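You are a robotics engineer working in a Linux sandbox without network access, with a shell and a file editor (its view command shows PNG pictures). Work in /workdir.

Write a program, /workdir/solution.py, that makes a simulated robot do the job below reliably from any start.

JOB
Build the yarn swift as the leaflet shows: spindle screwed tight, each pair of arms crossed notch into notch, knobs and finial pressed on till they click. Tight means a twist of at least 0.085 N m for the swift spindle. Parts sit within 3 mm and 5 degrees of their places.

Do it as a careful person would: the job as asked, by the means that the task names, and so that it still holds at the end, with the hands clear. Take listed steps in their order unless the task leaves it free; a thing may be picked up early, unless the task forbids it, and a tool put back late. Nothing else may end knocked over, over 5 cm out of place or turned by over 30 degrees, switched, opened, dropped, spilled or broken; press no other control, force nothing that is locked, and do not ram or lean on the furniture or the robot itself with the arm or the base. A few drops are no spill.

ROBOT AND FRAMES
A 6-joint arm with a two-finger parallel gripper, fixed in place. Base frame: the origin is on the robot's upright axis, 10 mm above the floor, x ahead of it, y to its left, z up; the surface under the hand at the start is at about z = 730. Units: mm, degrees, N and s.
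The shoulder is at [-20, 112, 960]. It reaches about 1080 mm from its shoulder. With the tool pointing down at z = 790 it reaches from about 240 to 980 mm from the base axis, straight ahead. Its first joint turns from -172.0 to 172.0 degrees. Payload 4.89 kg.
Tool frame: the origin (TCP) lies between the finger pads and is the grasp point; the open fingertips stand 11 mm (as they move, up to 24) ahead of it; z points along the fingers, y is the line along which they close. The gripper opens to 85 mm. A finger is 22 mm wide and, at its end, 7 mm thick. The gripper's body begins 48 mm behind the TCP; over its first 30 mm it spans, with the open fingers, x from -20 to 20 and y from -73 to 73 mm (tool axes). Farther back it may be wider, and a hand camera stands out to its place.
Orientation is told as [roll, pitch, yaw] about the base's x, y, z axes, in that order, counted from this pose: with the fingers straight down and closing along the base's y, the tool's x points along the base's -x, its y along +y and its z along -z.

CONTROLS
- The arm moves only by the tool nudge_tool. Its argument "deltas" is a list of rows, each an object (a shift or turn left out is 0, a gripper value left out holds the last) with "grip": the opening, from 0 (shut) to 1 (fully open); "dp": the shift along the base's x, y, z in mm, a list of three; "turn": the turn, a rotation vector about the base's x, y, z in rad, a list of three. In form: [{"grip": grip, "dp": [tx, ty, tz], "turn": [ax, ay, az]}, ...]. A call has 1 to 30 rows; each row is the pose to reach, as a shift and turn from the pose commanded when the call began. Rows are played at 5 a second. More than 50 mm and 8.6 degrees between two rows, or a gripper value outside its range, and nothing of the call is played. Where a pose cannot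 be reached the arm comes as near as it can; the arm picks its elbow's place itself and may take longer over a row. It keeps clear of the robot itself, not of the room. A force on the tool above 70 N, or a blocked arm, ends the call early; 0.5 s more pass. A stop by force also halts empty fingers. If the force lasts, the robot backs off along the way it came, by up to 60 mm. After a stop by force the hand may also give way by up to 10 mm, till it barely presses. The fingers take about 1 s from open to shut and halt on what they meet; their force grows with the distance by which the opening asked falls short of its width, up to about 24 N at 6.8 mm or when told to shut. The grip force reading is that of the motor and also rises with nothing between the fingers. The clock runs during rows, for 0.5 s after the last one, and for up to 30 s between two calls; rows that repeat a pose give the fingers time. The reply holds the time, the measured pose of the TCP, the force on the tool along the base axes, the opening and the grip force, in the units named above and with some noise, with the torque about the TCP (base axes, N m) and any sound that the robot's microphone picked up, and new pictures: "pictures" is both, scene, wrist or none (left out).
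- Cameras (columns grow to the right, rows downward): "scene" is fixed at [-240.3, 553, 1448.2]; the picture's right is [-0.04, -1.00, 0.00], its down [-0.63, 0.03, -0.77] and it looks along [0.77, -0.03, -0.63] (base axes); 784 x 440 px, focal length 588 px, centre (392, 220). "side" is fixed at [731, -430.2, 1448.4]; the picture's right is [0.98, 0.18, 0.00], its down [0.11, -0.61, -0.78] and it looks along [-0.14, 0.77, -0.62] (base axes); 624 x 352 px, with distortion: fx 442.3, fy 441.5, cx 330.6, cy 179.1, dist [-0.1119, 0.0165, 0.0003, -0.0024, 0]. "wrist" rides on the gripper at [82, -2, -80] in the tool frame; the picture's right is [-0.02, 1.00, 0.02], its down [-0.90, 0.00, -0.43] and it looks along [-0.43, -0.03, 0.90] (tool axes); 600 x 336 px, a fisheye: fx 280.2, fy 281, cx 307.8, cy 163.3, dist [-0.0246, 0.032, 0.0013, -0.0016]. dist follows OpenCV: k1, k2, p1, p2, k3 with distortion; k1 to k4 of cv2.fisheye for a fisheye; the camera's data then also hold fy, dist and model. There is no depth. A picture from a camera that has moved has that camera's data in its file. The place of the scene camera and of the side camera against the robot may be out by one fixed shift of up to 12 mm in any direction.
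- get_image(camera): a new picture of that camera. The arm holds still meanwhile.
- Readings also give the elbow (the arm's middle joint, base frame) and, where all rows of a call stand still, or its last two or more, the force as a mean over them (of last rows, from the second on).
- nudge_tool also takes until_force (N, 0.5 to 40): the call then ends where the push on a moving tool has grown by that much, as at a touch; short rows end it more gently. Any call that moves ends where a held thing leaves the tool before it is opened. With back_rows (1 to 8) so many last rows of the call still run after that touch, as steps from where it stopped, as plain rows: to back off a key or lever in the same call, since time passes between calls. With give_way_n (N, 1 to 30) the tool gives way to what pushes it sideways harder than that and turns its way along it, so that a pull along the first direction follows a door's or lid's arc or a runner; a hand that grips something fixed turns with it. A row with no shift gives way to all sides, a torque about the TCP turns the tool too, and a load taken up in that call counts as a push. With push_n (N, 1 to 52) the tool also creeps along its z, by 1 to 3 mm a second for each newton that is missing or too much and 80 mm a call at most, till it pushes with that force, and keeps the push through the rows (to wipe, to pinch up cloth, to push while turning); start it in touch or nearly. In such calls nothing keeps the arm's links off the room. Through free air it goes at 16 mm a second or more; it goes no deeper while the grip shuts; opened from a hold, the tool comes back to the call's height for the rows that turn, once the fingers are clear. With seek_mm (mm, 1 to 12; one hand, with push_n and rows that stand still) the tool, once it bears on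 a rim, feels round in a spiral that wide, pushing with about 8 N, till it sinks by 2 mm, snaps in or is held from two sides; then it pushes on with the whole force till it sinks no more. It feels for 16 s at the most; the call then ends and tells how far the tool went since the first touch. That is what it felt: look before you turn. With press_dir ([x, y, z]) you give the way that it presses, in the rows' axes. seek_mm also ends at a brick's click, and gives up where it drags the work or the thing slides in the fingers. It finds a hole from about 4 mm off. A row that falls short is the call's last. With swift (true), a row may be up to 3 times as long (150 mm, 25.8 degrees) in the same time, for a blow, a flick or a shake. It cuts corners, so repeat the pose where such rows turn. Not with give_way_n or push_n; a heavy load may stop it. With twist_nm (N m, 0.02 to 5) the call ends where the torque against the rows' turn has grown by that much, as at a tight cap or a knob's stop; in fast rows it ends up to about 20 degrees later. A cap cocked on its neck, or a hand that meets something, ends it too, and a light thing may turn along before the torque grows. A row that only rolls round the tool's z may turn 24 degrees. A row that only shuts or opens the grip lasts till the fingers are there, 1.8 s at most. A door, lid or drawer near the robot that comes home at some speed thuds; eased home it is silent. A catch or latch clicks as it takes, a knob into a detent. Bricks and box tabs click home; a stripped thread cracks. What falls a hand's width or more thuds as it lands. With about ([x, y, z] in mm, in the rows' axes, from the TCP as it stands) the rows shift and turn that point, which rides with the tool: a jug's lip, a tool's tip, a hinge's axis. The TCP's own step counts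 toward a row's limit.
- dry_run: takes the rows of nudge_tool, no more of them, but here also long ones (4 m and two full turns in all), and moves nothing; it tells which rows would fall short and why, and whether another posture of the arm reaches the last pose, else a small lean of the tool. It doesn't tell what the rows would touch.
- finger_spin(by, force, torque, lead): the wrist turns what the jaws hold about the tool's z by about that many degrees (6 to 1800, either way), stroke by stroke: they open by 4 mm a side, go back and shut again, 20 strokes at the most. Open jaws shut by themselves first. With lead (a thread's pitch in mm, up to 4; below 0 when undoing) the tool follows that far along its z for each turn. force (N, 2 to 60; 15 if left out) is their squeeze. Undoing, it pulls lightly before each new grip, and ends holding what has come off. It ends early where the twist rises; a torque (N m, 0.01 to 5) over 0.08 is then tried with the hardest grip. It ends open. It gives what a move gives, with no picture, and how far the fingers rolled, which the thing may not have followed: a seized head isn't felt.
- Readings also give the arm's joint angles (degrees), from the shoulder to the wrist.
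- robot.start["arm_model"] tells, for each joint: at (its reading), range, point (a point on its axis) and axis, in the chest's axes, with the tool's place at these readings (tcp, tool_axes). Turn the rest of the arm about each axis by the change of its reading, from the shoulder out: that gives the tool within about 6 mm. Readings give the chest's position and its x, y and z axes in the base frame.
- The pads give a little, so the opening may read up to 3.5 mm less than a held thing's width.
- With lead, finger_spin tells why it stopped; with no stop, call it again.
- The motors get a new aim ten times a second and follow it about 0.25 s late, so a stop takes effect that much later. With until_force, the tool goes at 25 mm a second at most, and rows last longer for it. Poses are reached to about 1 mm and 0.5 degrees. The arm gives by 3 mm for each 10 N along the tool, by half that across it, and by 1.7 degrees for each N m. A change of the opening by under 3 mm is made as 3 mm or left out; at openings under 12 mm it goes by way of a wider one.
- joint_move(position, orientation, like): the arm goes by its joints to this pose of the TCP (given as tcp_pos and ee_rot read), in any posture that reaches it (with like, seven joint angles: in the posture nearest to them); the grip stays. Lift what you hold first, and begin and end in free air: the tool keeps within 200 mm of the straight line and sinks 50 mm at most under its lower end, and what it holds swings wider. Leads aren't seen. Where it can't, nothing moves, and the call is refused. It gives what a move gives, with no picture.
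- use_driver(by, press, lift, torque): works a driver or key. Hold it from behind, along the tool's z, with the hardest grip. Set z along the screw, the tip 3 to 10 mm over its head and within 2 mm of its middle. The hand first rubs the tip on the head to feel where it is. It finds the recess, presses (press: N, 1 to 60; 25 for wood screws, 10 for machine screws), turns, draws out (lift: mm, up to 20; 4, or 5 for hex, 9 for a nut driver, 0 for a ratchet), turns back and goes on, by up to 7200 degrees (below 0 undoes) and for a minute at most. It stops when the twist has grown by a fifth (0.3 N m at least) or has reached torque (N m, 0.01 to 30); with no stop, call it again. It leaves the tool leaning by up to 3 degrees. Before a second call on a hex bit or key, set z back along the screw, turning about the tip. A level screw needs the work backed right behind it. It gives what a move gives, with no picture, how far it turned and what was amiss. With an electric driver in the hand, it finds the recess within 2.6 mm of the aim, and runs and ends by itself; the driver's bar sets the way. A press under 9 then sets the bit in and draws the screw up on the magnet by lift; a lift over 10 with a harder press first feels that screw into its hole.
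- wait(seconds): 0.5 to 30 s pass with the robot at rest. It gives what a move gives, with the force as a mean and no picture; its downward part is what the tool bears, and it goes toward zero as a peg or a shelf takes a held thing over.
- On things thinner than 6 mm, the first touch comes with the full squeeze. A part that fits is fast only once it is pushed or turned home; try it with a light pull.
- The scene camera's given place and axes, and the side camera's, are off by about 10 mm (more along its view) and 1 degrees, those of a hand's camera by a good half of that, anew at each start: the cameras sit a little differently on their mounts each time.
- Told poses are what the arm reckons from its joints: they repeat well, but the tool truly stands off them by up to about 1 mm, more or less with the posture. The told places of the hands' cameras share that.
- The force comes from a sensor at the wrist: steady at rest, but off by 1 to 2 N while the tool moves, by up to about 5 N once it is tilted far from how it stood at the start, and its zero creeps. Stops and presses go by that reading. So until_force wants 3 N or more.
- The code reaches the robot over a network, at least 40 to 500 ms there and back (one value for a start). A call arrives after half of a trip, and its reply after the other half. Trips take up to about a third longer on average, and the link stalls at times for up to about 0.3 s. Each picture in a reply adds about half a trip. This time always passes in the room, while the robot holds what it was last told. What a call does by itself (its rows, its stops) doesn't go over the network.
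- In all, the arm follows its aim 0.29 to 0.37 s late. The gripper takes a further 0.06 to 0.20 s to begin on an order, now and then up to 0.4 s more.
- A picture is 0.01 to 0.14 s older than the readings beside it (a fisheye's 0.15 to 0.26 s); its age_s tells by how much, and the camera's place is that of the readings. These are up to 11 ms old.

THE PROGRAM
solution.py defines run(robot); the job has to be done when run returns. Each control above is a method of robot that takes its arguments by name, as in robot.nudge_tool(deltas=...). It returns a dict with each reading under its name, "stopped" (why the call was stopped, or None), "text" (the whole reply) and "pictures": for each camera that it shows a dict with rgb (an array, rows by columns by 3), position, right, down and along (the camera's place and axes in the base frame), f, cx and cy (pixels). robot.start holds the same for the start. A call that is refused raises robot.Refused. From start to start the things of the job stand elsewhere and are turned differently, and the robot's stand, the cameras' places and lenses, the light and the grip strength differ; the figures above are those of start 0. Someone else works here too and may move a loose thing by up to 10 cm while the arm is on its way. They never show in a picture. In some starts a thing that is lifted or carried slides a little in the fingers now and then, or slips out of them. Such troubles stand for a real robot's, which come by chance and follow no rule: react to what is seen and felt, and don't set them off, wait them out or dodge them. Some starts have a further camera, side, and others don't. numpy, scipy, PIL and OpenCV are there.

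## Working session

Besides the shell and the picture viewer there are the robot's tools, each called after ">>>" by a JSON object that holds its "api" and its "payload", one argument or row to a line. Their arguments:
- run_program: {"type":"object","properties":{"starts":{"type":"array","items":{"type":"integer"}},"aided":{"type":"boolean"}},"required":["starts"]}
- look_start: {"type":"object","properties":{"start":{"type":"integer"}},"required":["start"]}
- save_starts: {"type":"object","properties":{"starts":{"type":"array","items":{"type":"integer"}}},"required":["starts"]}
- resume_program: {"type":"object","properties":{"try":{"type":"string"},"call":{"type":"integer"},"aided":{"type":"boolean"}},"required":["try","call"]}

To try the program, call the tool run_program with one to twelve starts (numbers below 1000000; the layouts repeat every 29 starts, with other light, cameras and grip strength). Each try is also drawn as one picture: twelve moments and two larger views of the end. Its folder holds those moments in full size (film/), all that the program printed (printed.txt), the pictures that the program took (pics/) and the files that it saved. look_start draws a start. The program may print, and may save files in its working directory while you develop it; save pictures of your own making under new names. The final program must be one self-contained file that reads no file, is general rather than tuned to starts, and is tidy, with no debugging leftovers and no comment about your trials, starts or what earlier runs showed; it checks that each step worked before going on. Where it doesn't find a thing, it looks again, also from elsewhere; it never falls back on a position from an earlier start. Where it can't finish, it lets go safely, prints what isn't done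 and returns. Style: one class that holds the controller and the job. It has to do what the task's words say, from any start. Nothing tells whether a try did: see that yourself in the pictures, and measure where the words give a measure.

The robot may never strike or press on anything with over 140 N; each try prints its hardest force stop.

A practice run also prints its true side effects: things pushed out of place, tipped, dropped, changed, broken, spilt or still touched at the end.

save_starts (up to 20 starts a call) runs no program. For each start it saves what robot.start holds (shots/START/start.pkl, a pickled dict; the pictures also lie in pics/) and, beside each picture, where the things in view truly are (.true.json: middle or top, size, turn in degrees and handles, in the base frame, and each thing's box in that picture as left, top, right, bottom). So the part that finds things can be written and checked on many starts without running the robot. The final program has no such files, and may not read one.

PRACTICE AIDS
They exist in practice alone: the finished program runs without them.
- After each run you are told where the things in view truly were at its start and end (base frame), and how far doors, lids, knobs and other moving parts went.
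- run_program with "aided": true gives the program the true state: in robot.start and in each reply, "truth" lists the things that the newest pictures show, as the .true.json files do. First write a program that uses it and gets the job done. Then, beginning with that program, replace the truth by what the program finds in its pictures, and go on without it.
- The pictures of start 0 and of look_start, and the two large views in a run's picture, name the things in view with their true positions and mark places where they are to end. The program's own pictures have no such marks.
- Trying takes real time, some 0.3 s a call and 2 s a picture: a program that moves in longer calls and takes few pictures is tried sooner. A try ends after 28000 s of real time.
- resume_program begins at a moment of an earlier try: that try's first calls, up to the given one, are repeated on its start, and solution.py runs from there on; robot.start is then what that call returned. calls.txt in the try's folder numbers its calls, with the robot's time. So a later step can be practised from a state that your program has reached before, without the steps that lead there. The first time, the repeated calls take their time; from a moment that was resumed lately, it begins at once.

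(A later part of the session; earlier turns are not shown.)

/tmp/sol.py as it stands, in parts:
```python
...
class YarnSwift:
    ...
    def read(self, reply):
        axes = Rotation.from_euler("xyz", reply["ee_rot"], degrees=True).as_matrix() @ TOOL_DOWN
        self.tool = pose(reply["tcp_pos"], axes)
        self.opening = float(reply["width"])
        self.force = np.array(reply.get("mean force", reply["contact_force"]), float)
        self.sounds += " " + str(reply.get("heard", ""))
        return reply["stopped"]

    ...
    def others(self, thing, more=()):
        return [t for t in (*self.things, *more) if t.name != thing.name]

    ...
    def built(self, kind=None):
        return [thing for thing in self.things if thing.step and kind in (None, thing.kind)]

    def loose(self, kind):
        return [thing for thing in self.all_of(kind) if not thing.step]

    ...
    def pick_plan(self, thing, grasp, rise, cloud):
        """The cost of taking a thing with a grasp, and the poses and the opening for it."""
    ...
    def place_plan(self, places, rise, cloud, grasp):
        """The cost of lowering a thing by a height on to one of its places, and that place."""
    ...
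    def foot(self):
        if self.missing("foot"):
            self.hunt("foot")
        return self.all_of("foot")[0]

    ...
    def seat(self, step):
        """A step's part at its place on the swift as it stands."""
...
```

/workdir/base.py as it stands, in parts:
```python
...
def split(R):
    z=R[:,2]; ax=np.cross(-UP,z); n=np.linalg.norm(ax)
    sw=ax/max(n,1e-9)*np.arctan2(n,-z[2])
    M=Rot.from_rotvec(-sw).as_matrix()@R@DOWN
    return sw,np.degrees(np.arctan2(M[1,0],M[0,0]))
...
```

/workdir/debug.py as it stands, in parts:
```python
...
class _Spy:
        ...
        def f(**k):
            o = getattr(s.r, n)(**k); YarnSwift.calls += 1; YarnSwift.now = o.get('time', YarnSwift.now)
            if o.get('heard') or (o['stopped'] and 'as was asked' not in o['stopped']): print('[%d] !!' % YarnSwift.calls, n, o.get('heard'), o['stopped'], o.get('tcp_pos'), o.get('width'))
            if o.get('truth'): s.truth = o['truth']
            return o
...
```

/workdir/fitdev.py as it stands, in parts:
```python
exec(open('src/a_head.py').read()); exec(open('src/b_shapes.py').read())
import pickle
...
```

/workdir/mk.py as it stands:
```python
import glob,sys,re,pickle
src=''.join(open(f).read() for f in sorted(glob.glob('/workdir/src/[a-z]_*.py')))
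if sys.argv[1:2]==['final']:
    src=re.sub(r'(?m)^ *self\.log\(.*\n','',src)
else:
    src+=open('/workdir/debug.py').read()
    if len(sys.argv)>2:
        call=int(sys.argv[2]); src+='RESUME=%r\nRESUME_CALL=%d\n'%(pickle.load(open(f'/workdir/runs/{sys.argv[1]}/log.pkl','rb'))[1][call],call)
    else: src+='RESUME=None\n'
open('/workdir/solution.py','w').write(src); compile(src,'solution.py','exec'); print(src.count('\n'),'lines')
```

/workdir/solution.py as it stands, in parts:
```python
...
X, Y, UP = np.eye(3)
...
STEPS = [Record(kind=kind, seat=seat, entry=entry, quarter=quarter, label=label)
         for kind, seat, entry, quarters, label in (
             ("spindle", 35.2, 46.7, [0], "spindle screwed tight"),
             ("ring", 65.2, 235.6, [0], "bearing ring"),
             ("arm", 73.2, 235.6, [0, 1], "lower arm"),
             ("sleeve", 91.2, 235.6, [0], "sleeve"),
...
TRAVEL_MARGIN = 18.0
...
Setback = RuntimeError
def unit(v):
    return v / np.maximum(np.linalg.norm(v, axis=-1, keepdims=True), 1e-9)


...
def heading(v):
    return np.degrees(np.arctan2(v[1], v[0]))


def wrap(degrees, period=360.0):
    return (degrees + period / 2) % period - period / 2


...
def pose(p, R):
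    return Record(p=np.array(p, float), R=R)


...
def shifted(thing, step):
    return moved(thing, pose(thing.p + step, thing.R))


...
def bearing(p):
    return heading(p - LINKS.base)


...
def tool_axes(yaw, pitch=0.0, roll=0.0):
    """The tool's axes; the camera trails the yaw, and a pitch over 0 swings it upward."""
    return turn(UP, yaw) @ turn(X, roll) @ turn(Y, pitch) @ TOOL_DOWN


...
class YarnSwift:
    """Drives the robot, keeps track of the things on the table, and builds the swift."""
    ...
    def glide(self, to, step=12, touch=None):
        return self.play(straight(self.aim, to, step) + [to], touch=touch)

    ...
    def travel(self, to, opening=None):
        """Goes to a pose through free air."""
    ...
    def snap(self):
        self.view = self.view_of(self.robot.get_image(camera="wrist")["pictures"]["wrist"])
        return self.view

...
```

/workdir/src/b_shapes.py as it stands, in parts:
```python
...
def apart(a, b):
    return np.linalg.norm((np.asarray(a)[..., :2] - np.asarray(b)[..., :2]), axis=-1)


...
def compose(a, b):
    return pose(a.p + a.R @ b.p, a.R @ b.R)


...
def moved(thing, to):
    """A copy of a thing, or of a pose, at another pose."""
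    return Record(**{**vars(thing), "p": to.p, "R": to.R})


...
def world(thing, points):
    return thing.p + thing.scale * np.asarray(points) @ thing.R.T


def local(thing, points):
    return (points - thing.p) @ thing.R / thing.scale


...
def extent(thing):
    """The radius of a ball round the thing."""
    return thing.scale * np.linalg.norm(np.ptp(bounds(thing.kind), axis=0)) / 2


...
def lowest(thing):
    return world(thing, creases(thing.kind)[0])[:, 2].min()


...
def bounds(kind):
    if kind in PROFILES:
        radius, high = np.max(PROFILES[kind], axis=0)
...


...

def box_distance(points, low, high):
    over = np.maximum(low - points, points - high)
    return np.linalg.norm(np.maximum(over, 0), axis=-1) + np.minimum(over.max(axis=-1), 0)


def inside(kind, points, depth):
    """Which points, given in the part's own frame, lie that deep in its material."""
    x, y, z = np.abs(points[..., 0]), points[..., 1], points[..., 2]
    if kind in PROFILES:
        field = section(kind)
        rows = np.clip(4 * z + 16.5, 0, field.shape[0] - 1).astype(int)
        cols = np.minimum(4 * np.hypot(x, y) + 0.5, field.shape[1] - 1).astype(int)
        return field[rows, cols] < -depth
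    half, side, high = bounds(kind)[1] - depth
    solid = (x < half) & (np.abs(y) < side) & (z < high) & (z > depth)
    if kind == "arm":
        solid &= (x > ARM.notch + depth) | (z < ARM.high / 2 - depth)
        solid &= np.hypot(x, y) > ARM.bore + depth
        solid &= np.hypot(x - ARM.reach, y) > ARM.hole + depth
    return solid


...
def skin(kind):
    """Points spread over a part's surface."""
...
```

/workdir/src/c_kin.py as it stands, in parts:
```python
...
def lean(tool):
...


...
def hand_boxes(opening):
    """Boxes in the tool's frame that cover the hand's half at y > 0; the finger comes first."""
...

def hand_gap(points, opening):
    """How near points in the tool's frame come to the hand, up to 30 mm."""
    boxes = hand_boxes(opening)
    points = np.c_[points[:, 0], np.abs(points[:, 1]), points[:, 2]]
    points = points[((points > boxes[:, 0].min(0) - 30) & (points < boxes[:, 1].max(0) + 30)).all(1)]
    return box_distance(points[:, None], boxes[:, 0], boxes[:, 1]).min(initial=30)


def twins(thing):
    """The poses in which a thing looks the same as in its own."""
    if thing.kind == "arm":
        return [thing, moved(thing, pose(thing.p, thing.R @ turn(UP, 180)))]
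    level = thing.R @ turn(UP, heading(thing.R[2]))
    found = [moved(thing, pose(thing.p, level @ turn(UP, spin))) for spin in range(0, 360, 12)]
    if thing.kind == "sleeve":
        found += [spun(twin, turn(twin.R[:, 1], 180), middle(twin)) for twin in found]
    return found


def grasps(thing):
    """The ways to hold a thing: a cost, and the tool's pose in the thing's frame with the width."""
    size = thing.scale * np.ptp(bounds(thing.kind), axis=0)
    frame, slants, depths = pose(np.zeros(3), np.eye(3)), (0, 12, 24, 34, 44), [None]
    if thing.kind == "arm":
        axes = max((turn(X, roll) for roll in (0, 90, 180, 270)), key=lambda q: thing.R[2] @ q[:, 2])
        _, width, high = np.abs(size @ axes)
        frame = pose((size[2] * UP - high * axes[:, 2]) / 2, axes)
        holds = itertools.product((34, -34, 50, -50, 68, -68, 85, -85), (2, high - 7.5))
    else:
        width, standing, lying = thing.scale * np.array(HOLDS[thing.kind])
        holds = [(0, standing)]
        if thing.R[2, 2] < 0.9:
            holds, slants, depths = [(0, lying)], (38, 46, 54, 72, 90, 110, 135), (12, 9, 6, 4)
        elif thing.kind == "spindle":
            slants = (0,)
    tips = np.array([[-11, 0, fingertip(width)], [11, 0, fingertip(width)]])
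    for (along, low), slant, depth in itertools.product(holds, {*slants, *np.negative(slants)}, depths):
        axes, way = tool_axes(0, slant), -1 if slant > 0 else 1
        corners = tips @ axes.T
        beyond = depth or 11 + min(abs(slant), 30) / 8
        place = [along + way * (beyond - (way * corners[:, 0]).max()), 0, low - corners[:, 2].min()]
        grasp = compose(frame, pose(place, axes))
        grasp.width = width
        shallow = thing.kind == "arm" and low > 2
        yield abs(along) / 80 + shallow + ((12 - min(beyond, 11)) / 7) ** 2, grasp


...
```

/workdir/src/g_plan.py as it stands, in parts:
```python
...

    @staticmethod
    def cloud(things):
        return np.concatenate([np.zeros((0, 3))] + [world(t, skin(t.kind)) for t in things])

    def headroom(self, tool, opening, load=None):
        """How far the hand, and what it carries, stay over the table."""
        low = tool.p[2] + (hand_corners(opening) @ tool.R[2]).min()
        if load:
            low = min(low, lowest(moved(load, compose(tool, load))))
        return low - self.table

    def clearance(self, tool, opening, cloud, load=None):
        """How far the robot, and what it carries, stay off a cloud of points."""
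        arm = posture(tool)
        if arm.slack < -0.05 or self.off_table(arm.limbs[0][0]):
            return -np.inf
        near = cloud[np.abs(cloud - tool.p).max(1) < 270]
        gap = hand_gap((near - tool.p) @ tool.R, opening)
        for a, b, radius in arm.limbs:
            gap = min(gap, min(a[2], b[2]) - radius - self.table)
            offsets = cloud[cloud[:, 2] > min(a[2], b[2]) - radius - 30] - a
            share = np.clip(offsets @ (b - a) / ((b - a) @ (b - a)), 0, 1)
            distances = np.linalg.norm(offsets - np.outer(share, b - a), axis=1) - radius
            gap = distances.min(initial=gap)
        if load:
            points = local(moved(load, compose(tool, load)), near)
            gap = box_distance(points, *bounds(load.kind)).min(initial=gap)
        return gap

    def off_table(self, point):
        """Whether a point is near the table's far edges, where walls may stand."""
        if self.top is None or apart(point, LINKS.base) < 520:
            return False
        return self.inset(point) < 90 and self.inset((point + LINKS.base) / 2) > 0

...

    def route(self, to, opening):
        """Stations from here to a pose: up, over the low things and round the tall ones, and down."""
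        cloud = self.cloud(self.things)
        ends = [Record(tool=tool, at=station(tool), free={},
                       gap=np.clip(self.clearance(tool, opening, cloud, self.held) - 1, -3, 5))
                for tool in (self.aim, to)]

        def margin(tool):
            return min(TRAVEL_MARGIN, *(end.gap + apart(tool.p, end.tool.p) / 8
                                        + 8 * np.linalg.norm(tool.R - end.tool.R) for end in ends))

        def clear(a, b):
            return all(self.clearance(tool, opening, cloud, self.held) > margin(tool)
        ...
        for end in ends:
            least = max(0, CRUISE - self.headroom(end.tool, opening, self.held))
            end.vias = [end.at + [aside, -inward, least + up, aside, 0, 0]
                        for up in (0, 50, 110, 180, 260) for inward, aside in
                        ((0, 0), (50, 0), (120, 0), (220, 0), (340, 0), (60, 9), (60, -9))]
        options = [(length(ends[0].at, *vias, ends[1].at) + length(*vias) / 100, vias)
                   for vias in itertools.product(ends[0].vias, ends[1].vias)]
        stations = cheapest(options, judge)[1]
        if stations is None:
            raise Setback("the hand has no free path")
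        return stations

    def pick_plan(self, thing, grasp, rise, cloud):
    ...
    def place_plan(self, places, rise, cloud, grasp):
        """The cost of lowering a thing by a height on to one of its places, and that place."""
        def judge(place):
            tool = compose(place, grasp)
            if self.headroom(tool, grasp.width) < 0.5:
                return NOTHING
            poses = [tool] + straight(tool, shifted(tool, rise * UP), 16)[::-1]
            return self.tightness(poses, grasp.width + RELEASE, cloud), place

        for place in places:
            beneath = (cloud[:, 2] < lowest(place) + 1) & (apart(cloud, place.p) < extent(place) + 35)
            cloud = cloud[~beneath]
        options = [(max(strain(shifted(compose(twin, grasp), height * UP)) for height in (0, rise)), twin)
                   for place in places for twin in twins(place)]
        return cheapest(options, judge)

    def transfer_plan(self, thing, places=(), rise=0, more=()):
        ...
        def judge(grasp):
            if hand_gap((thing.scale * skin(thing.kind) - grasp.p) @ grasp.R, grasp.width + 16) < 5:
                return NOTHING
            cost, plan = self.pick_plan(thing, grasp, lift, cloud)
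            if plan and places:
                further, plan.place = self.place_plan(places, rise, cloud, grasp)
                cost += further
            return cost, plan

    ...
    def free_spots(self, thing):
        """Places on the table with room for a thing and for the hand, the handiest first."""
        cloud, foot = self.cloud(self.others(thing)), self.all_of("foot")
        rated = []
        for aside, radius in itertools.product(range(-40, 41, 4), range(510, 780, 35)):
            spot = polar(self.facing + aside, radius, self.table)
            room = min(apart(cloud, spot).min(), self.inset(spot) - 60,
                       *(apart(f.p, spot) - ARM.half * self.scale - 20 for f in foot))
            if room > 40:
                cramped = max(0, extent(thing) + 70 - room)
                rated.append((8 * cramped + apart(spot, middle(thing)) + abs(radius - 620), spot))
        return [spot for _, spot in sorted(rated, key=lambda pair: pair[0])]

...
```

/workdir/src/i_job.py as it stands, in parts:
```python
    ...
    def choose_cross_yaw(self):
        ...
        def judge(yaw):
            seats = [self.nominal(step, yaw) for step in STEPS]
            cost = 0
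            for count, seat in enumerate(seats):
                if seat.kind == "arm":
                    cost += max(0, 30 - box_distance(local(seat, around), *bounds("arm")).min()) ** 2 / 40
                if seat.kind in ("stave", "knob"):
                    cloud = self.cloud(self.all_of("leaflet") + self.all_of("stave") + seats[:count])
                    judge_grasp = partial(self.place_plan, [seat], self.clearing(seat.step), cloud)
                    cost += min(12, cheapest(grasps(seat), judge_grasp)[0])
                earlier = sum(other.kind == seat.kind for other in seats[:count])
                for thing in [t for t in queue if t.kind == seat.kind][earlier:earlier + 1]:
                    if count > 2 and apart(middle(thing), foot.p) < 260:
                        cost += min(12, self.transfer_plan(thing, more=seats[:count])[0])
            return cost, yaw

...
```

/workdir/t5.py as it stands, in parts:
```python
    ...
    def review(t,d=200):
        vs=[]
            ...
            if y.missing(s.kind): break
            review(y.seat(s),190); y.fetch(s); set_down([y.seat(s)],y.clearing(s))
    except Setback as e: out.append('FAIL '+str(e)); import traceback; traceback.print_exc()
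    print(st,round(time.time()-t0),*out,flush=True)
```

```bash
cd /workdir && python3 - <<'E'
s=open('src/b_shapes.py').read()
a=s.index("def box_distance"); b=s.index("def inside")
s=s[:a]+'''def box_gap(cloud, boxes):
    """How near a cloud, which is a row each of x, y and z, comes to some boxes; up to 30 mm."""
    boxes = np.float32(boxes).reshape(-1, 2, 3, 1)
    low, high = boxes[:, 0], boxes[:, 1]
    cloud = cloud.compress(((cloud > low.min(0) - 30) & (cloud < high.max(0) + 30)).all(0), 1)
    over = np.maximum(low - cloud, cloud - high)
    gaps = np.sqrt((np.maximum(over, 0) ** 2).sum(1)) + np.minimum(over.max(1), 0)
    return float(gaps.min(initial=30))


def cloud_of(things):
    return np.float32(np.vstack([np.zeros((0, 3))] + [world(t, skin(t.kind)) for t in things])).T.copy()


def seen_from(frame, cloud):
    return np.float32(frame.R.T) @ (cloud - np.float32(frame.p)[:, None])


def gap_to(thing, cloud):
    return box_gap(seen_from(thing, cloud), thing.scale * bounds(thing.kind))


'''+s[b:]
open('src/b_shapes.py','w').write(s)
s=open('src/c_kin.py').read()
a=s.index("def hand_gap"); b=s.index("def twins")
s=s[:a]+'''def hand_gap(tool, opening, cloud):
    cloud = seen_from(tool, cloud)
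    cloud[1] = np.abs(cloud[1])
    return box_gap(cloud, hand_boxes(opening))


'''+s[b:]
open('src/c_kin.py','w').write(s)
s=open('src/g_plan.py').read()
a=s.index("    @staticmethod\n    def cloud"); b=s.index("    def headroom")
s=s[:a]+s[b:]
a=s.index("        near = cloud[np.abs"); b=s.index("    def off_table")
s=s[:a]+'''        gap = hand_gap(tool, opening, cloud)
        for a, b, radius in arm.limbs:
            bottom = min(a[2], b[2]) - radius
            gap = min(gap, bottom - self.table)
            offsets = cloud.compress(cloud[2] > bottom - gap, 1) - a[:, None]
            if offsets.size:
                offsets -= np.outer(b - a, np.clip((b - a) @ offsets / ((b - a) @ (b - a)), 0, 1))
                gap = min(gap, np.sqrt((offsets ** 2).sum(0).min()) - radius)
        return min(gap, gap_to(moved(load, compose(tool, load)), cloud)) if load else gap

'''+s[b:]
s=s.replace('''(cloud[:, 2] < lowest(place) + 1) & (apart(cloud, place.p) < extent(place) + 35)
            cloud = cloud[~beneath]''','''(cloud[2] < lowest(place) + 1) & (apart(cloud.T, place.p) < extent(place) + 35)
            cloud = cloud.compress(~beneath, 1)''')
s=s.replace("hand_gap((thing.scale * skin(thing.kind) - grasp.p) @ grasp.R, grasp.width + 16)","hand_gap(compose(thing, grasp), grasp.width + 16, cloud_of([thing]))")
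s=s.replace("apart(cloud, spot)","apart(cloud.T, spot)")
open('src/g_plan.py','w').write(s)
s=open('src/i_job.py').read().replace('''box_distance(local(seat, around), *bounds("arm")).min()''','gap_to(seat, around)'); open('src/i_job.py','w').write(s)
E
sed -i 's/self\.cloud(/cloud_of(/g' src/*.py
python3 - <<'E'
s=open('/workdir/t5.py').read()
s=s.replace("traceback.print_exc()","""tb=e.__traceback__; L=[f.f_locals for f,_ in traceback.walk_tb(tb)][-1]; [print(q.at,q.gap,''.join(str(int(q.free.get(tuple(v),2))) for v in q.vias)) for q in L.get('ends',[])]""")
open('/workdir/t5.py','w').write(s)
E
python3 t5.py 3 14
```

```text
[-35.8 822.7 802.8  -3.3  -0.2   0.4] 5.0 00000000000000000000000000000000000
[ -32.   617.5 1007.8   27.7   -0.4    0.2] 5.0 22222222222222222222222222222222222
3 13 r598 yaw -27 (6s) sp:39/54 sp:0/0 ri:33/34 ar:0/0g4 ar:12/11 sl:0/0 st:0/0 st:0/0 st:0/0 st:0/0 ar:12/12 ar:23/24 FAIL the hand has no free path
14 19 r636 yaw 18 (7s) sp:3/3 sp:39/54 sp:0/0 ri:33/34 ar:12/12 ar:12/12 sl:0/0 st:0/0 st:0/0 st:0/0 st:0/0 ar:12/12 ar:0/0 kn:11/12 kn:24/24 kn:12/12 kn:12/12 co:0/0 fi:19/20 fi:44/46
```

```bash
cd /workdir && python3 - <<'E'
s=open('/workdir/t5.py').read()
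s=s.replace("review(y.seat(s),190);","""
            if s.kind=='knob':
                t=y.loose('knob')[0]; c=cloud_of(y.others(t))
                for g0,g in grasps(t): print(round(lean(g)),round(y.pick_plan(t,g,10,c)[0],2),round(y.place_plan([y.seat(s)],30,c,g)[0],2),end=' | ')
                print(); print(lowest(y.seat(s)),[world(a,skin('arm'))[:,2].max() for a in y.built('arm')],y.foot().p,y.table); break
            review(y.seat(s),190);""")
open('/tmp/t6.py','w').write(s)
E
cp /tmp/t6.py . && python3 t6.py 14
```

```text
0 0.32 0.0 | 34 0.65 0.47 | 24 0.2 0.2 | 12 0.24 0.05 | 44 0.86 0.75 | 12 0.05 0.05 | 44 0.67 0.74 | 24 0.38 0.26 | 34 0.4 0.4 | 
945.7684458524927 [np.float64(833.1548782017805), np.float64(833.1548782017807), np.float64(945.1043388823538), np.float64(945.1043388823539)] [ 668.3 -187.9  746.6] 746.6307202089876
14 14 r636 yaw 18 (7s) sp:3/3 sp:39/54 sp:0/0 ri:33/34 ar:12/12 ar:12/12 sl:0/0 st:0/0 st:0/0 st:0/0 st:0/0 ar:12/12 ar:0/0
```

```bash
cd /workdir && python3 - <<'E'
s=open('src/c_kin.py').read()
s=s.replace('''        yield abs(along) / 80 + shallow + ((12 - min(beyond, 11)) / 7) ** 2, grasp''','''        yield abs(along) / 80 + shallow + (((12 - depth) / 7) ** 2 if depth else abs(slant) / 40), grasp''')
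open('src/c_kin.py','w').write(s)
s=open('src/g_plan.py').read()
s=s.replace("def route(self, to, opening):","def route(self, to, opening, care=1.0):")
s=s.replace("self.held) - 1, -3, 5))","self.held) - 1, -3, 5 * care ** 2))")
s=s.replace('''            return min(TRAVEL_MARGIN, *(end.gap + apart(tool.p, end.tool.p) / 8
                                        + 8 * np.linalg.norm(tool.R - end.tool.R) for end in ends))
''','''            ways = [apart(tool.p, end.tool.p) + 60 * np.linalg.norm(tool.R - end.tool.R) for end in ends]
            return min(care * TRAVEL_MARGIN, *(end.gap + care * way / 8 for end, way in zip(ends, ways)))
''')
s=s.replace('''        if stations is None:
            raise Setback("the hand has no free path")
        return stations
''','''        if stations is None and care < 1:
            raise Setback("the hand has no free path")
        return stations or self.route(to, opening, 0.4)
''')
open('src/g_plan.py','w').write(s)
E
python3 t5.py 3; python3 mk.py
```

```text
3 13 r598 yaw -27 (4s) sp:39/54 sp:0/0 ri:33/34 ar:0/0g4 ar:0/0 sl:0/0 st:0/0 st:0/0 st:0/0 st:0/0 ar:0/0 ar:23/24 kn:11/12 kn:12/12 kn:0/0 kn:0/0 co:12/12 fi:37/54g4
1692 lines
```

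>>> {"api": "run_program", "payload": {
  "starts": [0],
  "aided": true
}}

```text
start 0: the program ran to its end; ended at 1590 s after 591 calls; force stops 0; side effects: none; picture: runs/010_start0/film.png
truly, at the start (base frame, mm): stone foot middle [618.0, 411.0, 754.0], turned 1.0 degrees; bearing ring middle [335.0, 332.0, 734.0], turned 158.0 degrees; cross arm middle [795.0, 362.0, 739.0], turned 49.0 degrees; cross arm middle [802.0, 294.0, 739.0], turned 49.0 degrees; cross arm middle [864.0, 273.0, 739.0], turned 57.0 degrees; cross arm middle [890.0, 157.0, 739.0], turned 28.0 degrees; cane sleeve middle [413.0, 645.0, 781.0], turned 75.0 degrees; cane stave middle [362.0, 447.0, 808.0], turned -44.0 degrees; cane stave middle [401.0, 494.0, 808.0], turned -51.0 degrees; cane stave middle [439.0, 541.0, 808.0], turned 135.0 degrees; cane stave middle [477.0, 588.0, 808.0], turned -180.0 degrees; top collar middle [604.0, 184.0, 736.0], turned 148.0 degrees; swift spindle middle [315.0, 576.0, 743.0], turned 66.0 degrees; stave knob middle [376.0, 698.0, 741.0], turned -54.0 degrees; stave knob middle [449.0, 906.0, 741.0], turned -44.0 degrees; stave knob middle [536.0, 634.0, 741.0], turned 62.0 degrees
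truly, at the end (base frame, mm): stone foot middle [618.0, 411.0, 754.0], turned 1.0 degrees; bearing ring middle [618.0, 412.0, 800.0], turned -132.0 degrees; cross arm middle [618.0, 412.0, 932.0], turned 20.0 degrees; cross arm middle [619.0, 412.0, 932.0], turned 110.0 degrees; cross arm middle [618.0, 412.0, 813.0], turned 20.0 degrees; cross arm middle [618.0, 412.0, 813.0], turned 110.0 degrees; cane sleeve middle [619.0, 411.0, 873.0], turned 47.0 degrees; cane stave middle [660.0, 296.0, 880.0], turned -79.0 degrees; cane stave middle [503.0, 371.0, 880.0], turned -61.0 degrees; cane stave middle [577.0, 528.0, 880.0], turned 118.0 degrees; cane stave middle [735.0, 454.0, 880.0], turned 155.0 degrees; top collar middle [618.0, 411.0, 947.0], turned 157.0 degrees; swift spindle middle [618.0, 411.0, 867.0], turned 75.0 degrees; stave knob middle [577.0, 528.0, 953.0], turned -76.0 degrees; stave knob middle [660.0, 295.0, 954.0], turned -91.0 degrees; stave knob middle [503.0, 371.0, 953.0], turned 99.0 degrees
hand knob 0.7 18 [-0.1   0.01 -0.04] [-0.    0.01 -0.  ]
[475 1343] lower 0 [-0.1   0.29 -0.55] [1.  0.3 1.4]
[476 1344] press 1.05 [1.3 0.6 1.5] 
[477 1346] press 2.35 [1.  0.7 2. ] 
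[478 1347] press 3.35 [1.1 0.6 3.3] 
[479 1348] press 4.35 [0.9 0.5 5.1] 
[480 1349] press 4.95 [1.4 0.  6.1] 
[481 1350] press 5.55 [1.1 0.6 7.9] 
[482 1352] press 6.55 [1.2 0.6 9.5] 
[483 1353] press 7.15 [ 1.4 -0.2 11.8] 
[484 1354] press 7.65 [ 1.3  0.3 13.8] 
[485 1355] press 7.85 [ 1.5  0.  15.5] 
[486] !! nudge_tool snap None [579.1, 527.8, 957.4] 18.8
[486 1356] press 8.65 [ 1.2  1.2 19.1] snap
[493 1369] confirm 0.81 86 [ 0.47 -0.33  1.51] 0.13
[493 1369] === STEP 14 knob pressed on cpu 66
[503 1399] pick kno(448,905,740.2)0.90 lean 24 grasp [-5.85  0.   28.71] gap 9.0
[511 1422] inhand knob 0.79 17 [-0.17 -0.01  0.09] [-0.    0.02  0.  ]
[513 1427] lower 0 [-0.29  0.34 -0.44] [2.  0.2 2. ]
[514 1428] press 0.77 [2.1 0.2 2. ] 
[515 1429] press 1.97 [1.8 0.1 2.1] 
[516 1430] press 2.97 [1.5 0.3 3.3] 
[517 1432] press 3.47 [1.8 0.9 4.9] 
[518 1433] press 4.27 [1.2 2.7 6.4] 
[519 1434] press 4.97 [1.3 3.1 7.7] 
[520 1435] press 5.67 [1.1 3.3 9.1] 
[521 1436] press 6.17 [ 1.   3.1 11.2] 
[522] !! nudge_tool pop None [655.2, 293.4, 961.1] 18.8
[522 1437] press 7.37 [ 1.4  3.2 12.5] pop
[523] !! nudge_tool snap None [655.4, 293.4, 960.4] 18.8
[523 1439] press 8.07 [ 0.8  2.7 13.8] pop snap
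[530 1451] confirm 0.89 86 [0.2  0.21 2.01] 0.07
[530 1451] === STEP 15 collar cpu 67
[538 1471] pick col(604,183,736.0)0.88 lean 12 grasp [-3.03  0.   26.36] gap 9.0
[545 1488] inhand collar 0.79 51 [-0.16  0.08 -0.69] [ 0.01 -0.11 -0.  ]
[547 1492] lower 0 [ 0.24 -0.68 22.37] [ 2.2  0.5 -1.2]
[549 1494] lower 1 [-0.55 -0.13 23.47] [ 3.  -1.3 -0.9]
[551 1498] lower 2 [ 0.04 -1.38  0.47] [ 2.3 -0.4 -0.1]
[557 1508] confirm 0.87 140 [-0.65  0.25  1.33] 0.11
[557 1508] === STEP 16 finial pressed on cpu 68
[565 1530] pick fin(507,734,743.8)0.64 lean 44 grasp [12.5   0.   26.21] gap 9.0
[572 1548] inhand finial 0.8 39 [-0.47 -0.06 -0.95] [ 0.   -0.53  0.  ]
[574 1554] lower 0 [-0.54 -0.16  2.42] [2.4 2.1 2.3]
[579 1566] press -0.14 [0.9 0.1 4. ] 
[580 1567] press -0.14 [0.9 0.7 5.5] 
[581 1568] press -0.04 [0.7 0.6 9.1] 
[582 1569] press -0.04 [ 1.3  0.6 11.1] 
[583 1570] press 0.16 [ 1.4  0.8 15.3] 
[584] !! nudge_tool snap None [618.7, 411.1, 1017.3] 0.0
[584 1572] press 0.96 [ 0.1  0.  15.5] snap
[586 1575] snapped True
[590 1583] confirm 0.8 142 [0.09 0.3  1.58] 0.65
The swift is built.
```

```bash
cd /workdir; grep -v " press " runs/010_start0/printed.txt | head -95 | cut -c1-150; grep " press " runs/010_start0/printed.txt | head -32 | awk '{printf "%s %s %s %s %s %s; ",$4,$5,$6,$7,$8,$9}'
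```

```text
[50 128] UPDATE gone ['foo(617,411,755.4)0.49'] new ['rac(420,515,741.8)0.82', 'sle(412,639,782.5)0.72', 'sta(475,585,810.1)0.85', 'sta(437,538,810.0)
[50 128] scale 1.0091 729.71 [-3.36  1.15  3.24] [-0.34  0.05  0.34] missing [] foot [618.38 410.83 728.97] 693
[50 128] === STEP 0 spindle screwed tight cpu 48
[58 178] pick spi(315,575,743.4)0.73 lean 40 grasp [-13.96   0.    73.52] gap 9.0
[65 197] inhand spindle 0.73 107 [ 1.5   0.06 -2.52] [-0.02  1.54  0.03]
[67 202] lower 0 [-0.42  0.24  1.5 ] [ 3.1  1.  -4.5]
[75 216] pick spi(225,590,831.3)0.81 lean 0 grasp [  0.     0.   185.56] gap 9.0
[82 234] inhand spindle 0.81 154 [-0.14 -0.14 -0.18] [ 0.1  -0.06  0.  ]
[84 238] lower 0 [-0.03  0.82  1.28] [ 0.7  0.4 -2.9]
[85 302] spin 5.75 None
[86 364] spin 3.45 None
[87] !! finger_spin None the twist at the wrist rose to the torque asked for [618.6, 410.6, 953.0] 22.7
[87 400] spin 2.45 the twist at the wrist rose to the torque asked for
[89 404] tight True
[94 416] confirm 0.83 351 [ 0.17 -0.01  1.83] 0.08
[94 416] === STEP 1 bearing ring cpu 50
[103 439] pick rin(335,332,734.0)0.88 lean 34 grasp [-6.18  0.   25.28] gap 9.0
[111 463] inhand ring 0.84 64 [ 0.09  0.12 -0.41] [ 0.02 -0.03 -0.01]
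[114 479] lower 0 [0.06 0.55 0.65] [2.4 0.6 0.3]
[120 492] confirm 0.8 144 [-0.23  0.61  0.93] 0.15
[120 492] === STEP 2 lower arm cpu 50
[130 519] UPDATE gone [] new ['foo(615,412,752.7)0.69']
[130 519] pick arm(863,272,739.0)0.85 lean 0 grasp [-68.     0.    25.46] gap 9.0
[137 539] inhand arm 0.84 89 [-0.07  0.05 -0.17] [-0.01 -0.04  0.13]
[139 542] lower 0 [  1.2   -0.25 161.  ] [ 1.6  0.3 -0.3]
[141 545] lower 1 [  0.02   0.06 161.28] [ 1.7  0.9 -0.3]
[143 547] lower 2 [  0.68  -0.91 160.19] [ 2.7  1.9 -0.8]
[145 550] lower 3 [  1.77   0.44 158.64] [ 0.6 -1.1 -0.1]
[147 552] lower 4 [ -0.63   0.37 160.2 ] [ 3.3  1.3 -0.1]
[150 567] lower 5 [ 2.29 -1.13 -0.61] [ 0.9  0.  -0.1]
[157 586] UPDATE gone [] new ['foo(618,410,752.7)0.84']
[157 586] confirm 0.79 445 [-0.42  0.17  1.1 ] 0.17
[157 586] === STEP 3 lower arm cpu 53
[166 614] pick arm(890,157,739.1)0.85 lean 0 grasp [-68.    -0.    -7.29] gap 9.0
[173 634] inhand arm 0.87 73 [-0.34  0.02 -0.35] [-0.01  0.04  0.07]
[176 649] lower 0 [-0.54  0.03  0.93] [0.8 0.  1.3]
[183 670] confirm 0.8 374 [-0.75  0.24  1.17] 0.87
[183 670] === STEP 4 sleeve cpu 55
[191 689] pick sle(413,644,780.4)0.78 lean 0 grasp [  0.     0.   105.31] gap 9.0
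[198 707] inhand sleeve 0.82 73 [ 1.48 -0.08 -0.14] [ 0.13 -0.11  0.  ]
[201 718] lower 0 [ 0.37  0.72 42.07] [ 2.2  1.7 -0.6]
[203 721] lower 1 [ 0.12  1.01 41.27] [ 5.8  1.7 -1.4]
[205 724] lower 2 [ 0.53  0.57 34.57] [ 1.6  3.9 -1.3]
[207 728] lower 3 [0.92 1.51 1.07] [1.5 0.6 1.1]
[213 741] confirm 0.83 171 [-0.16  0.44  0.98] 0.08
[213 741] === STEP 5 stave cpu 56
[221 764] pick sta(477,588,808.0)0.78 lean 0 grasp [  0.     0.   114.92] gap 9.0
[228 781] inhand stave 0.73 82 [ 1.11  0.09 -0.15] [-0.07  0.68  0.  ]
[230 787] lower 0 [-0.    0.06 -0.47] [0.2 0.4 1.4]
[236 798] confirm 0.75 220 [-0.47 -0.15  0.66] 0.42
[236 798] === STEP 6 stave cpu 56
[244 821] pick sta(400,494,808.2)0.80 lean 0 grasp [  0.     0.   114.92] gap 9.0
[251 838] inhand stave 0.8 81 [ 0.89 -0.06 -0.19] [ 0.04  0.51 -0.  ]
[253 844] lower 0 [-0.11  0.27 -0.93] [0.7 0.4 2.2]
[259 855] confirm 0.81 237 [-0.21  0.21  1.48] 0.19
[259 855] === STEP 7 stave cpu 57
[267 875] pick sta(438,541,808.2)0.79 lean 0 grasp [  0.     0.   114.92] gap 9.0
[274 892] inhand stave 0.68 82 [ 0.51 -0.3   0.13] [ 0.1   0.56 -0.  ]
[276 898] lower 0 [-0.34  0.18 -0.5 ] [1.1 0.9 0.8]
[282 911] confirm 0.83 232 [-0.25 -0.25  1.45] 0.27
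[282 911] === STEP 8 stave cpu 58
[290 935] pick sta(362,447,808.1)0.80 lean 0 grasp [  0.     0.   114.92] gap 9.0
[297 954] inhand stave 0.78 82 [ 0.29 -0.01 -0.24] [-0.01  0.41  0.  ]
[299 960] lower 0 [-0.84  0.04 -0.48] [1. 0. 1.]
[305 971] confirm 0.85 237 [-0.24  0.19  1.24] 0.11
[305 971] === STEP 9 upper arm cpu 59
[314 996] pick arm(795,361,739.1)0.81 lean 0 grasp [34.    0.   25.46] gap 4.5
[321 1016] inhand arm 0.86 77 [-0.26  0.05 -0.17] [-0.01 -0.    0.07]
[323 1022] lower 0 [0.57 0.19 1.41] [0.5 1.3 3.1]
[329 1036] confirm 0.79 429 [-0.19  0.02  1.54] 0.37
[329 1036] === STEP 10 upper arm cpu 61
[338 1061] pick arm(801,293,739.1)0.87 lean 0 grasp [50.   -0.   -7.29] gap 9.0
[345 1080] inhand arm 0.84 62 [-0.6   0.25 -0.07] [0.02 0.04 0.08]
[347 1086] lower 0 [ 0.62 -0.51  1.3 ] [ 0.7 -0.5  1.3]
[353 1101] confirm 0.8 321 [ 0.44 -0.62  1.14] 1.2
[353 1101] === STEP 11 knob pressed on cpu 63
[362 1126] UPDATE gone [] new ['foo(618,409,752.5)0.50']
[362 1126] pick kno(690,515,740.3)0.81 lean 12 grasp [-3.27  0.   28.08] gap 9.0
[371 1153] inhand knob 0.74 17 [ 0.15 -0.02  0.1 ] [ 0.  0. -0.]
[373 1158] lower 0 [ 0.38 -0.04 -0.47] [2.5 0.5 2.1]
[389] !! nudge_tool snap None [732.2, 449.0, 958.1] 18.8
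[396 1189] confirm 0.86 86 [-0.53  1.72  1.  ] 0.11
[396 1189] === STEP 12 knob pressed on cpu 64
[405 1213] pick kno(536,634,740.3)0.81 lean 12 grasp [-3.27  0.   28.08] gap 9.0
[412 1230] inhand knob 0.76 19 [-0.39  0.05 -0.39] [-0. -0.  0.]
[414 1235] lower 0 [-0.34  0.19 -0.12] [1.2 0.6 1.2]
[424] !! nudge_tool pop None [498.9, 368.8, 959.5] 18.8
[452] !! nudge_tool snap None [500.9, 369.8, 974.7] 0.0
[454 1291] snapped True
[458 1299] confirm 0.87 86 [-0.17  0.27  1.35] 0.29
[458 1299] === STEP 13 knob pressed on cpu 65
[466 1321] pick kno(375,697,740.2)0.88 lean 0 grasp [ 0.    0.   26.32] gap 9.0
[473 1338] inhand knob 0.7 18 [-0.1   0.01 -0.04] [-0.    0.01 -0.  ]
[475 1343] lower 0 [-0.1   0.29 -0.55] [1.  0.3 1.4]
[486] !! nudge_tool snap None [579.1, 527.8, 957.4] 18.8
0.88 [2.1 0.6 2.3]  ; 2.08 [2.5 1.4 2.3]  ; 3.28 [4.1 1.5 3.6]  ; 4.18 [2.7 1. 5.1]  ; 4.78 [3.9 1.7 6.6]  ; 5.48 [4.1 1.9 7.2]  ; 6.18 [4.5 1.9 9. ] ; 6.48 [4.5 2. 9.9]  ; 7.28 [ 4.1 1.6 11.6] ; 8.48 [ 3.7 1.2 13. ]; 8.98 [ 4. 2.3 15. ]; 9.08 [ 2.8 1.7 17. ]; 9.28 [ 2.5 1.1 20. ]; 9.48 [ 2.1 1. 22. ]; 9.58 [ 1.7 0.8 25. ]; 9.88 [ 3. 1.8 27.3] snap; 0.41 [1.1 0.6 1.1]  ; 2.21 [1.4 0.6 1.6]  ; 3.41 [1.1 0.6 1.6]  ; 4.31 [1. 0.4 4.3]  ; 4.81 [0.8 0.5 5.6]  ; 5.31 [0.6 0.5 7.5]  ; 6.31 [-0.4 0.3 10.7]  ; 6.71 [-0.3 0.2 11.2]  ; 8.31 [-0.6 0.3 12.5]  ; 8.81 [-1.1 0.1 13.8] pop ; 9.91 [-1.9 -0.4 15.3] pop ; 10.61 [-2.7 -0.8 17.4] pop ; 11.41 [-3.2 -1.1 19.9] pop ; 12.01 [-2.7 -1.1 22.8] pop ; 12.21 [-2.7 -1.4 25.1] pop ; 12.41 [-3.2 -1.5 27.6] pop ; 
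```

View /workdir/runs/010_start0/film.png

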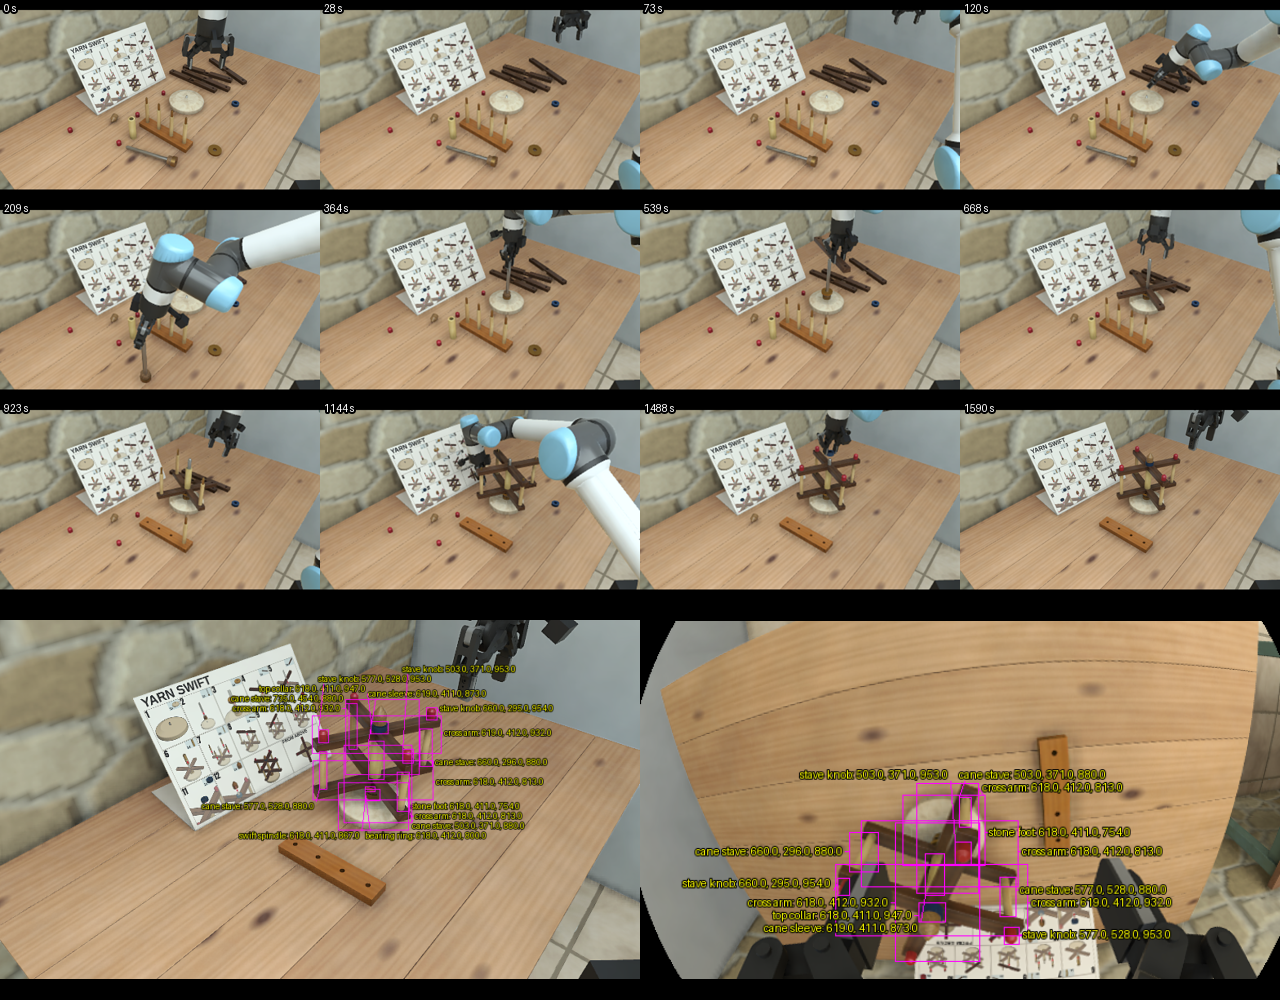

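```bash
cd /workdir
grep -E "^\[(43|44|45)[0-9] .*press " runs/010_start0/printed.txt | awk '{printf "%s %s %s %s %s %s; ",$4,$5,$6,$7,$8,$9}'
cat > exp.py <<'E'


def _press(y, q, limit, dirn=0.0, step=1.2, stop=True):
    st = [s for s in STEPS if s.kind == 'knob' and s.quarter == q][0]
    y.review(y.seat(st), 190); seat = y.seat(st)
    top = world(seat, [0, 0, 21]); out = unit((top - y.foot().p) * [1, 1, 0])
    yaw = heading(out); yaw = bearing(top) + wrap(yaw + 90 - bearing(top), 180)
    R = tool_axes(yaw); tool = pose(top - R @ [0, 0, 24.1], R)
    y.travel(shifted(tool, 25 * UP), 0.0); y.glide(shifted(tool, 4 * UP), 5); f0 = y.force.copy(); rec = []
    for k in range(40):
        y.sounds = ''; y.glide(shifted(y.aim, -step * UP + (out * dirn * step if y.force[2] - f0[2] > 2 else 0)))
        rec.append('%.1f:%.0f/%.0f%s' % (tool.p[2] - y.tool.p[2], y.force[2] - f0[2], (y.force - f0) @ out, y.sounds.strip()))
        if y.force[2] - f0[2] > limit or stop and 'snap' in y.sounds: break
    print('q', q, *rec); y.snap()
    print([(t['name'].split()[-1][:3], t['tilt'], t['foot_top_z']) for t in y.robot.truth if t['name'].split()[-1] in ('arm', 'stave', 'foot', 'sleeve')])
    y.glide(shifted(tool, 3 * UP), 2); y.glide(shifted(tool, 25 * UP))
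def _exp(y):
    for q in (0, 0, 2, 1, 3, 3): _press(y, q, 26)
YarnSwift.run = _exp
E
python3 mk.py 010_start0 530 && cat exp.py >> solution.py
```

```text
12.41 [-3.2 -1.5 27.6] pop ; 12.71 [-4. -1.7 31.5] pop ; 13.01 [-5. -2.2 33. ] pop; 0.32 [0.2 0.7 2.9]  ; 1.32 [0.2 0.6 4.7]  ; 2.12 [-0.4 0.5 6.5]  ; 2.52 [-0.8 0.8 8.2]  ; 3.42 [-2.3 0. 10.7]  ; 3.92 [-1.6 0.3 13.1]  ; 4.02 [-3.2 -0.1 15.7]  ; 4.52 [-3.9 -1. 18.1]  ; 5.02 [-4.8 -1.3 22. ] ; 5.52 [-4.3 -1.3 24.6]  ; 5.92 [-5.7 -1.8 27.2]  ; 6.22 [-6.7 -1.9 29.4]  ; 6.42 [-7.7 -2.5 33.7]  ; 6.72 [-8.2 -2.5 36.1]  ; 6.92 [-8.1 -2.9 38.5] snap ; 1693 lines
```

>>> {"api": "resume_program", "payload": {
  "try": "010_start0",
  "call": 530,
  "aided": true
}}

```text
start 0: the program crashed; ended at 1452 s after 0 calls; force stops 0; side effects: none; picture: runs/011_start0/film.png
truly, at the start (base frame, mm): stone foot middle [618.0, 411.0, 754.0], turned 1.0 degrees; bearing ring middle [335.0, 332.0, 734.0], turned 158.0 degrees; cross arm middle [795.0, 362.0, 739.0], turned 49.0 degrees; cross arm middle [802.0, 294.0, 739.0], turned 49.0 degrees; cross arm middle [864.0, 273.0, 739.0], turned 57.0 degrees; cross arm middle [890.0, 157.0, 739.0], turned 28.0 degrees; cane sleeve middle [413.0, 645.0, 781.0], turned 75.0 degrees; cane stave middle [362.0, 447.0, 808.0], turned -44.0 degrees; cane stave middle [401.0, 494.0, 808.0], turned -51.0 degrees; cane stave middle [439.0, 541.0, 808.0], turned 135.0 degrees; cane stave middle [477.0, 588.0, 808.0], turned -180.0 degrees; top collar middle [604.0, 184.0, 736.0], turned 148.0 degrees; swift spindle middle [315.0, 576.0, 743.0], turned 66.0 degrees; stave knob middle [376.0, 698.0, 741.0], turned -54.0 degrees; stave knob middle [449.0,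 906.0, 741.0], turned -44.0 degrees; stave knob middle [536.0, 634.0, 741.0], turned 62.0 degrees
truly, at the end (base frame, mm): stone foot middle [618.0, 411.0, 754.0], turned 1.0 degrees; bearing ring middle [618.0, 412.0, 800.0], turned -132.0 degrees; cross arm middle [618.0, 412.0, 932.0], turned 20.0 degrees; cross arm middle [619.0, 412.0, 932.0], turned 110.0 degrees; cross arm middle [618.0, 412.0, 813.0], turned 20.0 degrees; cross arm middle [618.0, 412.0, 813.0], turned 110.0 degrees; cane sleeve middle [619.0, 412.0, 873.0], turned 47.0 degrees; cane stave middle [660.0, 296.0, 880.0], turned -79.0 degrees; cane stave middle [503.0, 371.0, 880.0], turned -61.0 degrees; cane stave middle [577.0, 528.0, 880.0], turned 118.0 degrees; cane stave middle [735.0, 454.0, 880.0], turned 155.0 degrees; top collar middle [604.0, 184.0, 736.0], turned 148.0 degrees; swift spindle middle [618.0, 411.0, 867.0], turned 75.0 degrees; stave knob middle [577.0, 528.0, 953.0], turned -76.0 degrees; stave knob middle [661.0, 295.0, 954.0], turned -91.0 degrees; stave knob middle [503.0, 371.0, 953.0], turned 99.0 degrees
Traceback (most recent call last):
  File "solution.py", line 1681, in run
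    y = YarnSwift(_Spy(robot))
  File "solution.py", line 583, in __init__
    scene = robot.start["pictures"]["scene"]
            ~~~~~~~~~~~~~~~~~~~~~~~^^^^^^^^^
KeyError: 'scene'
```

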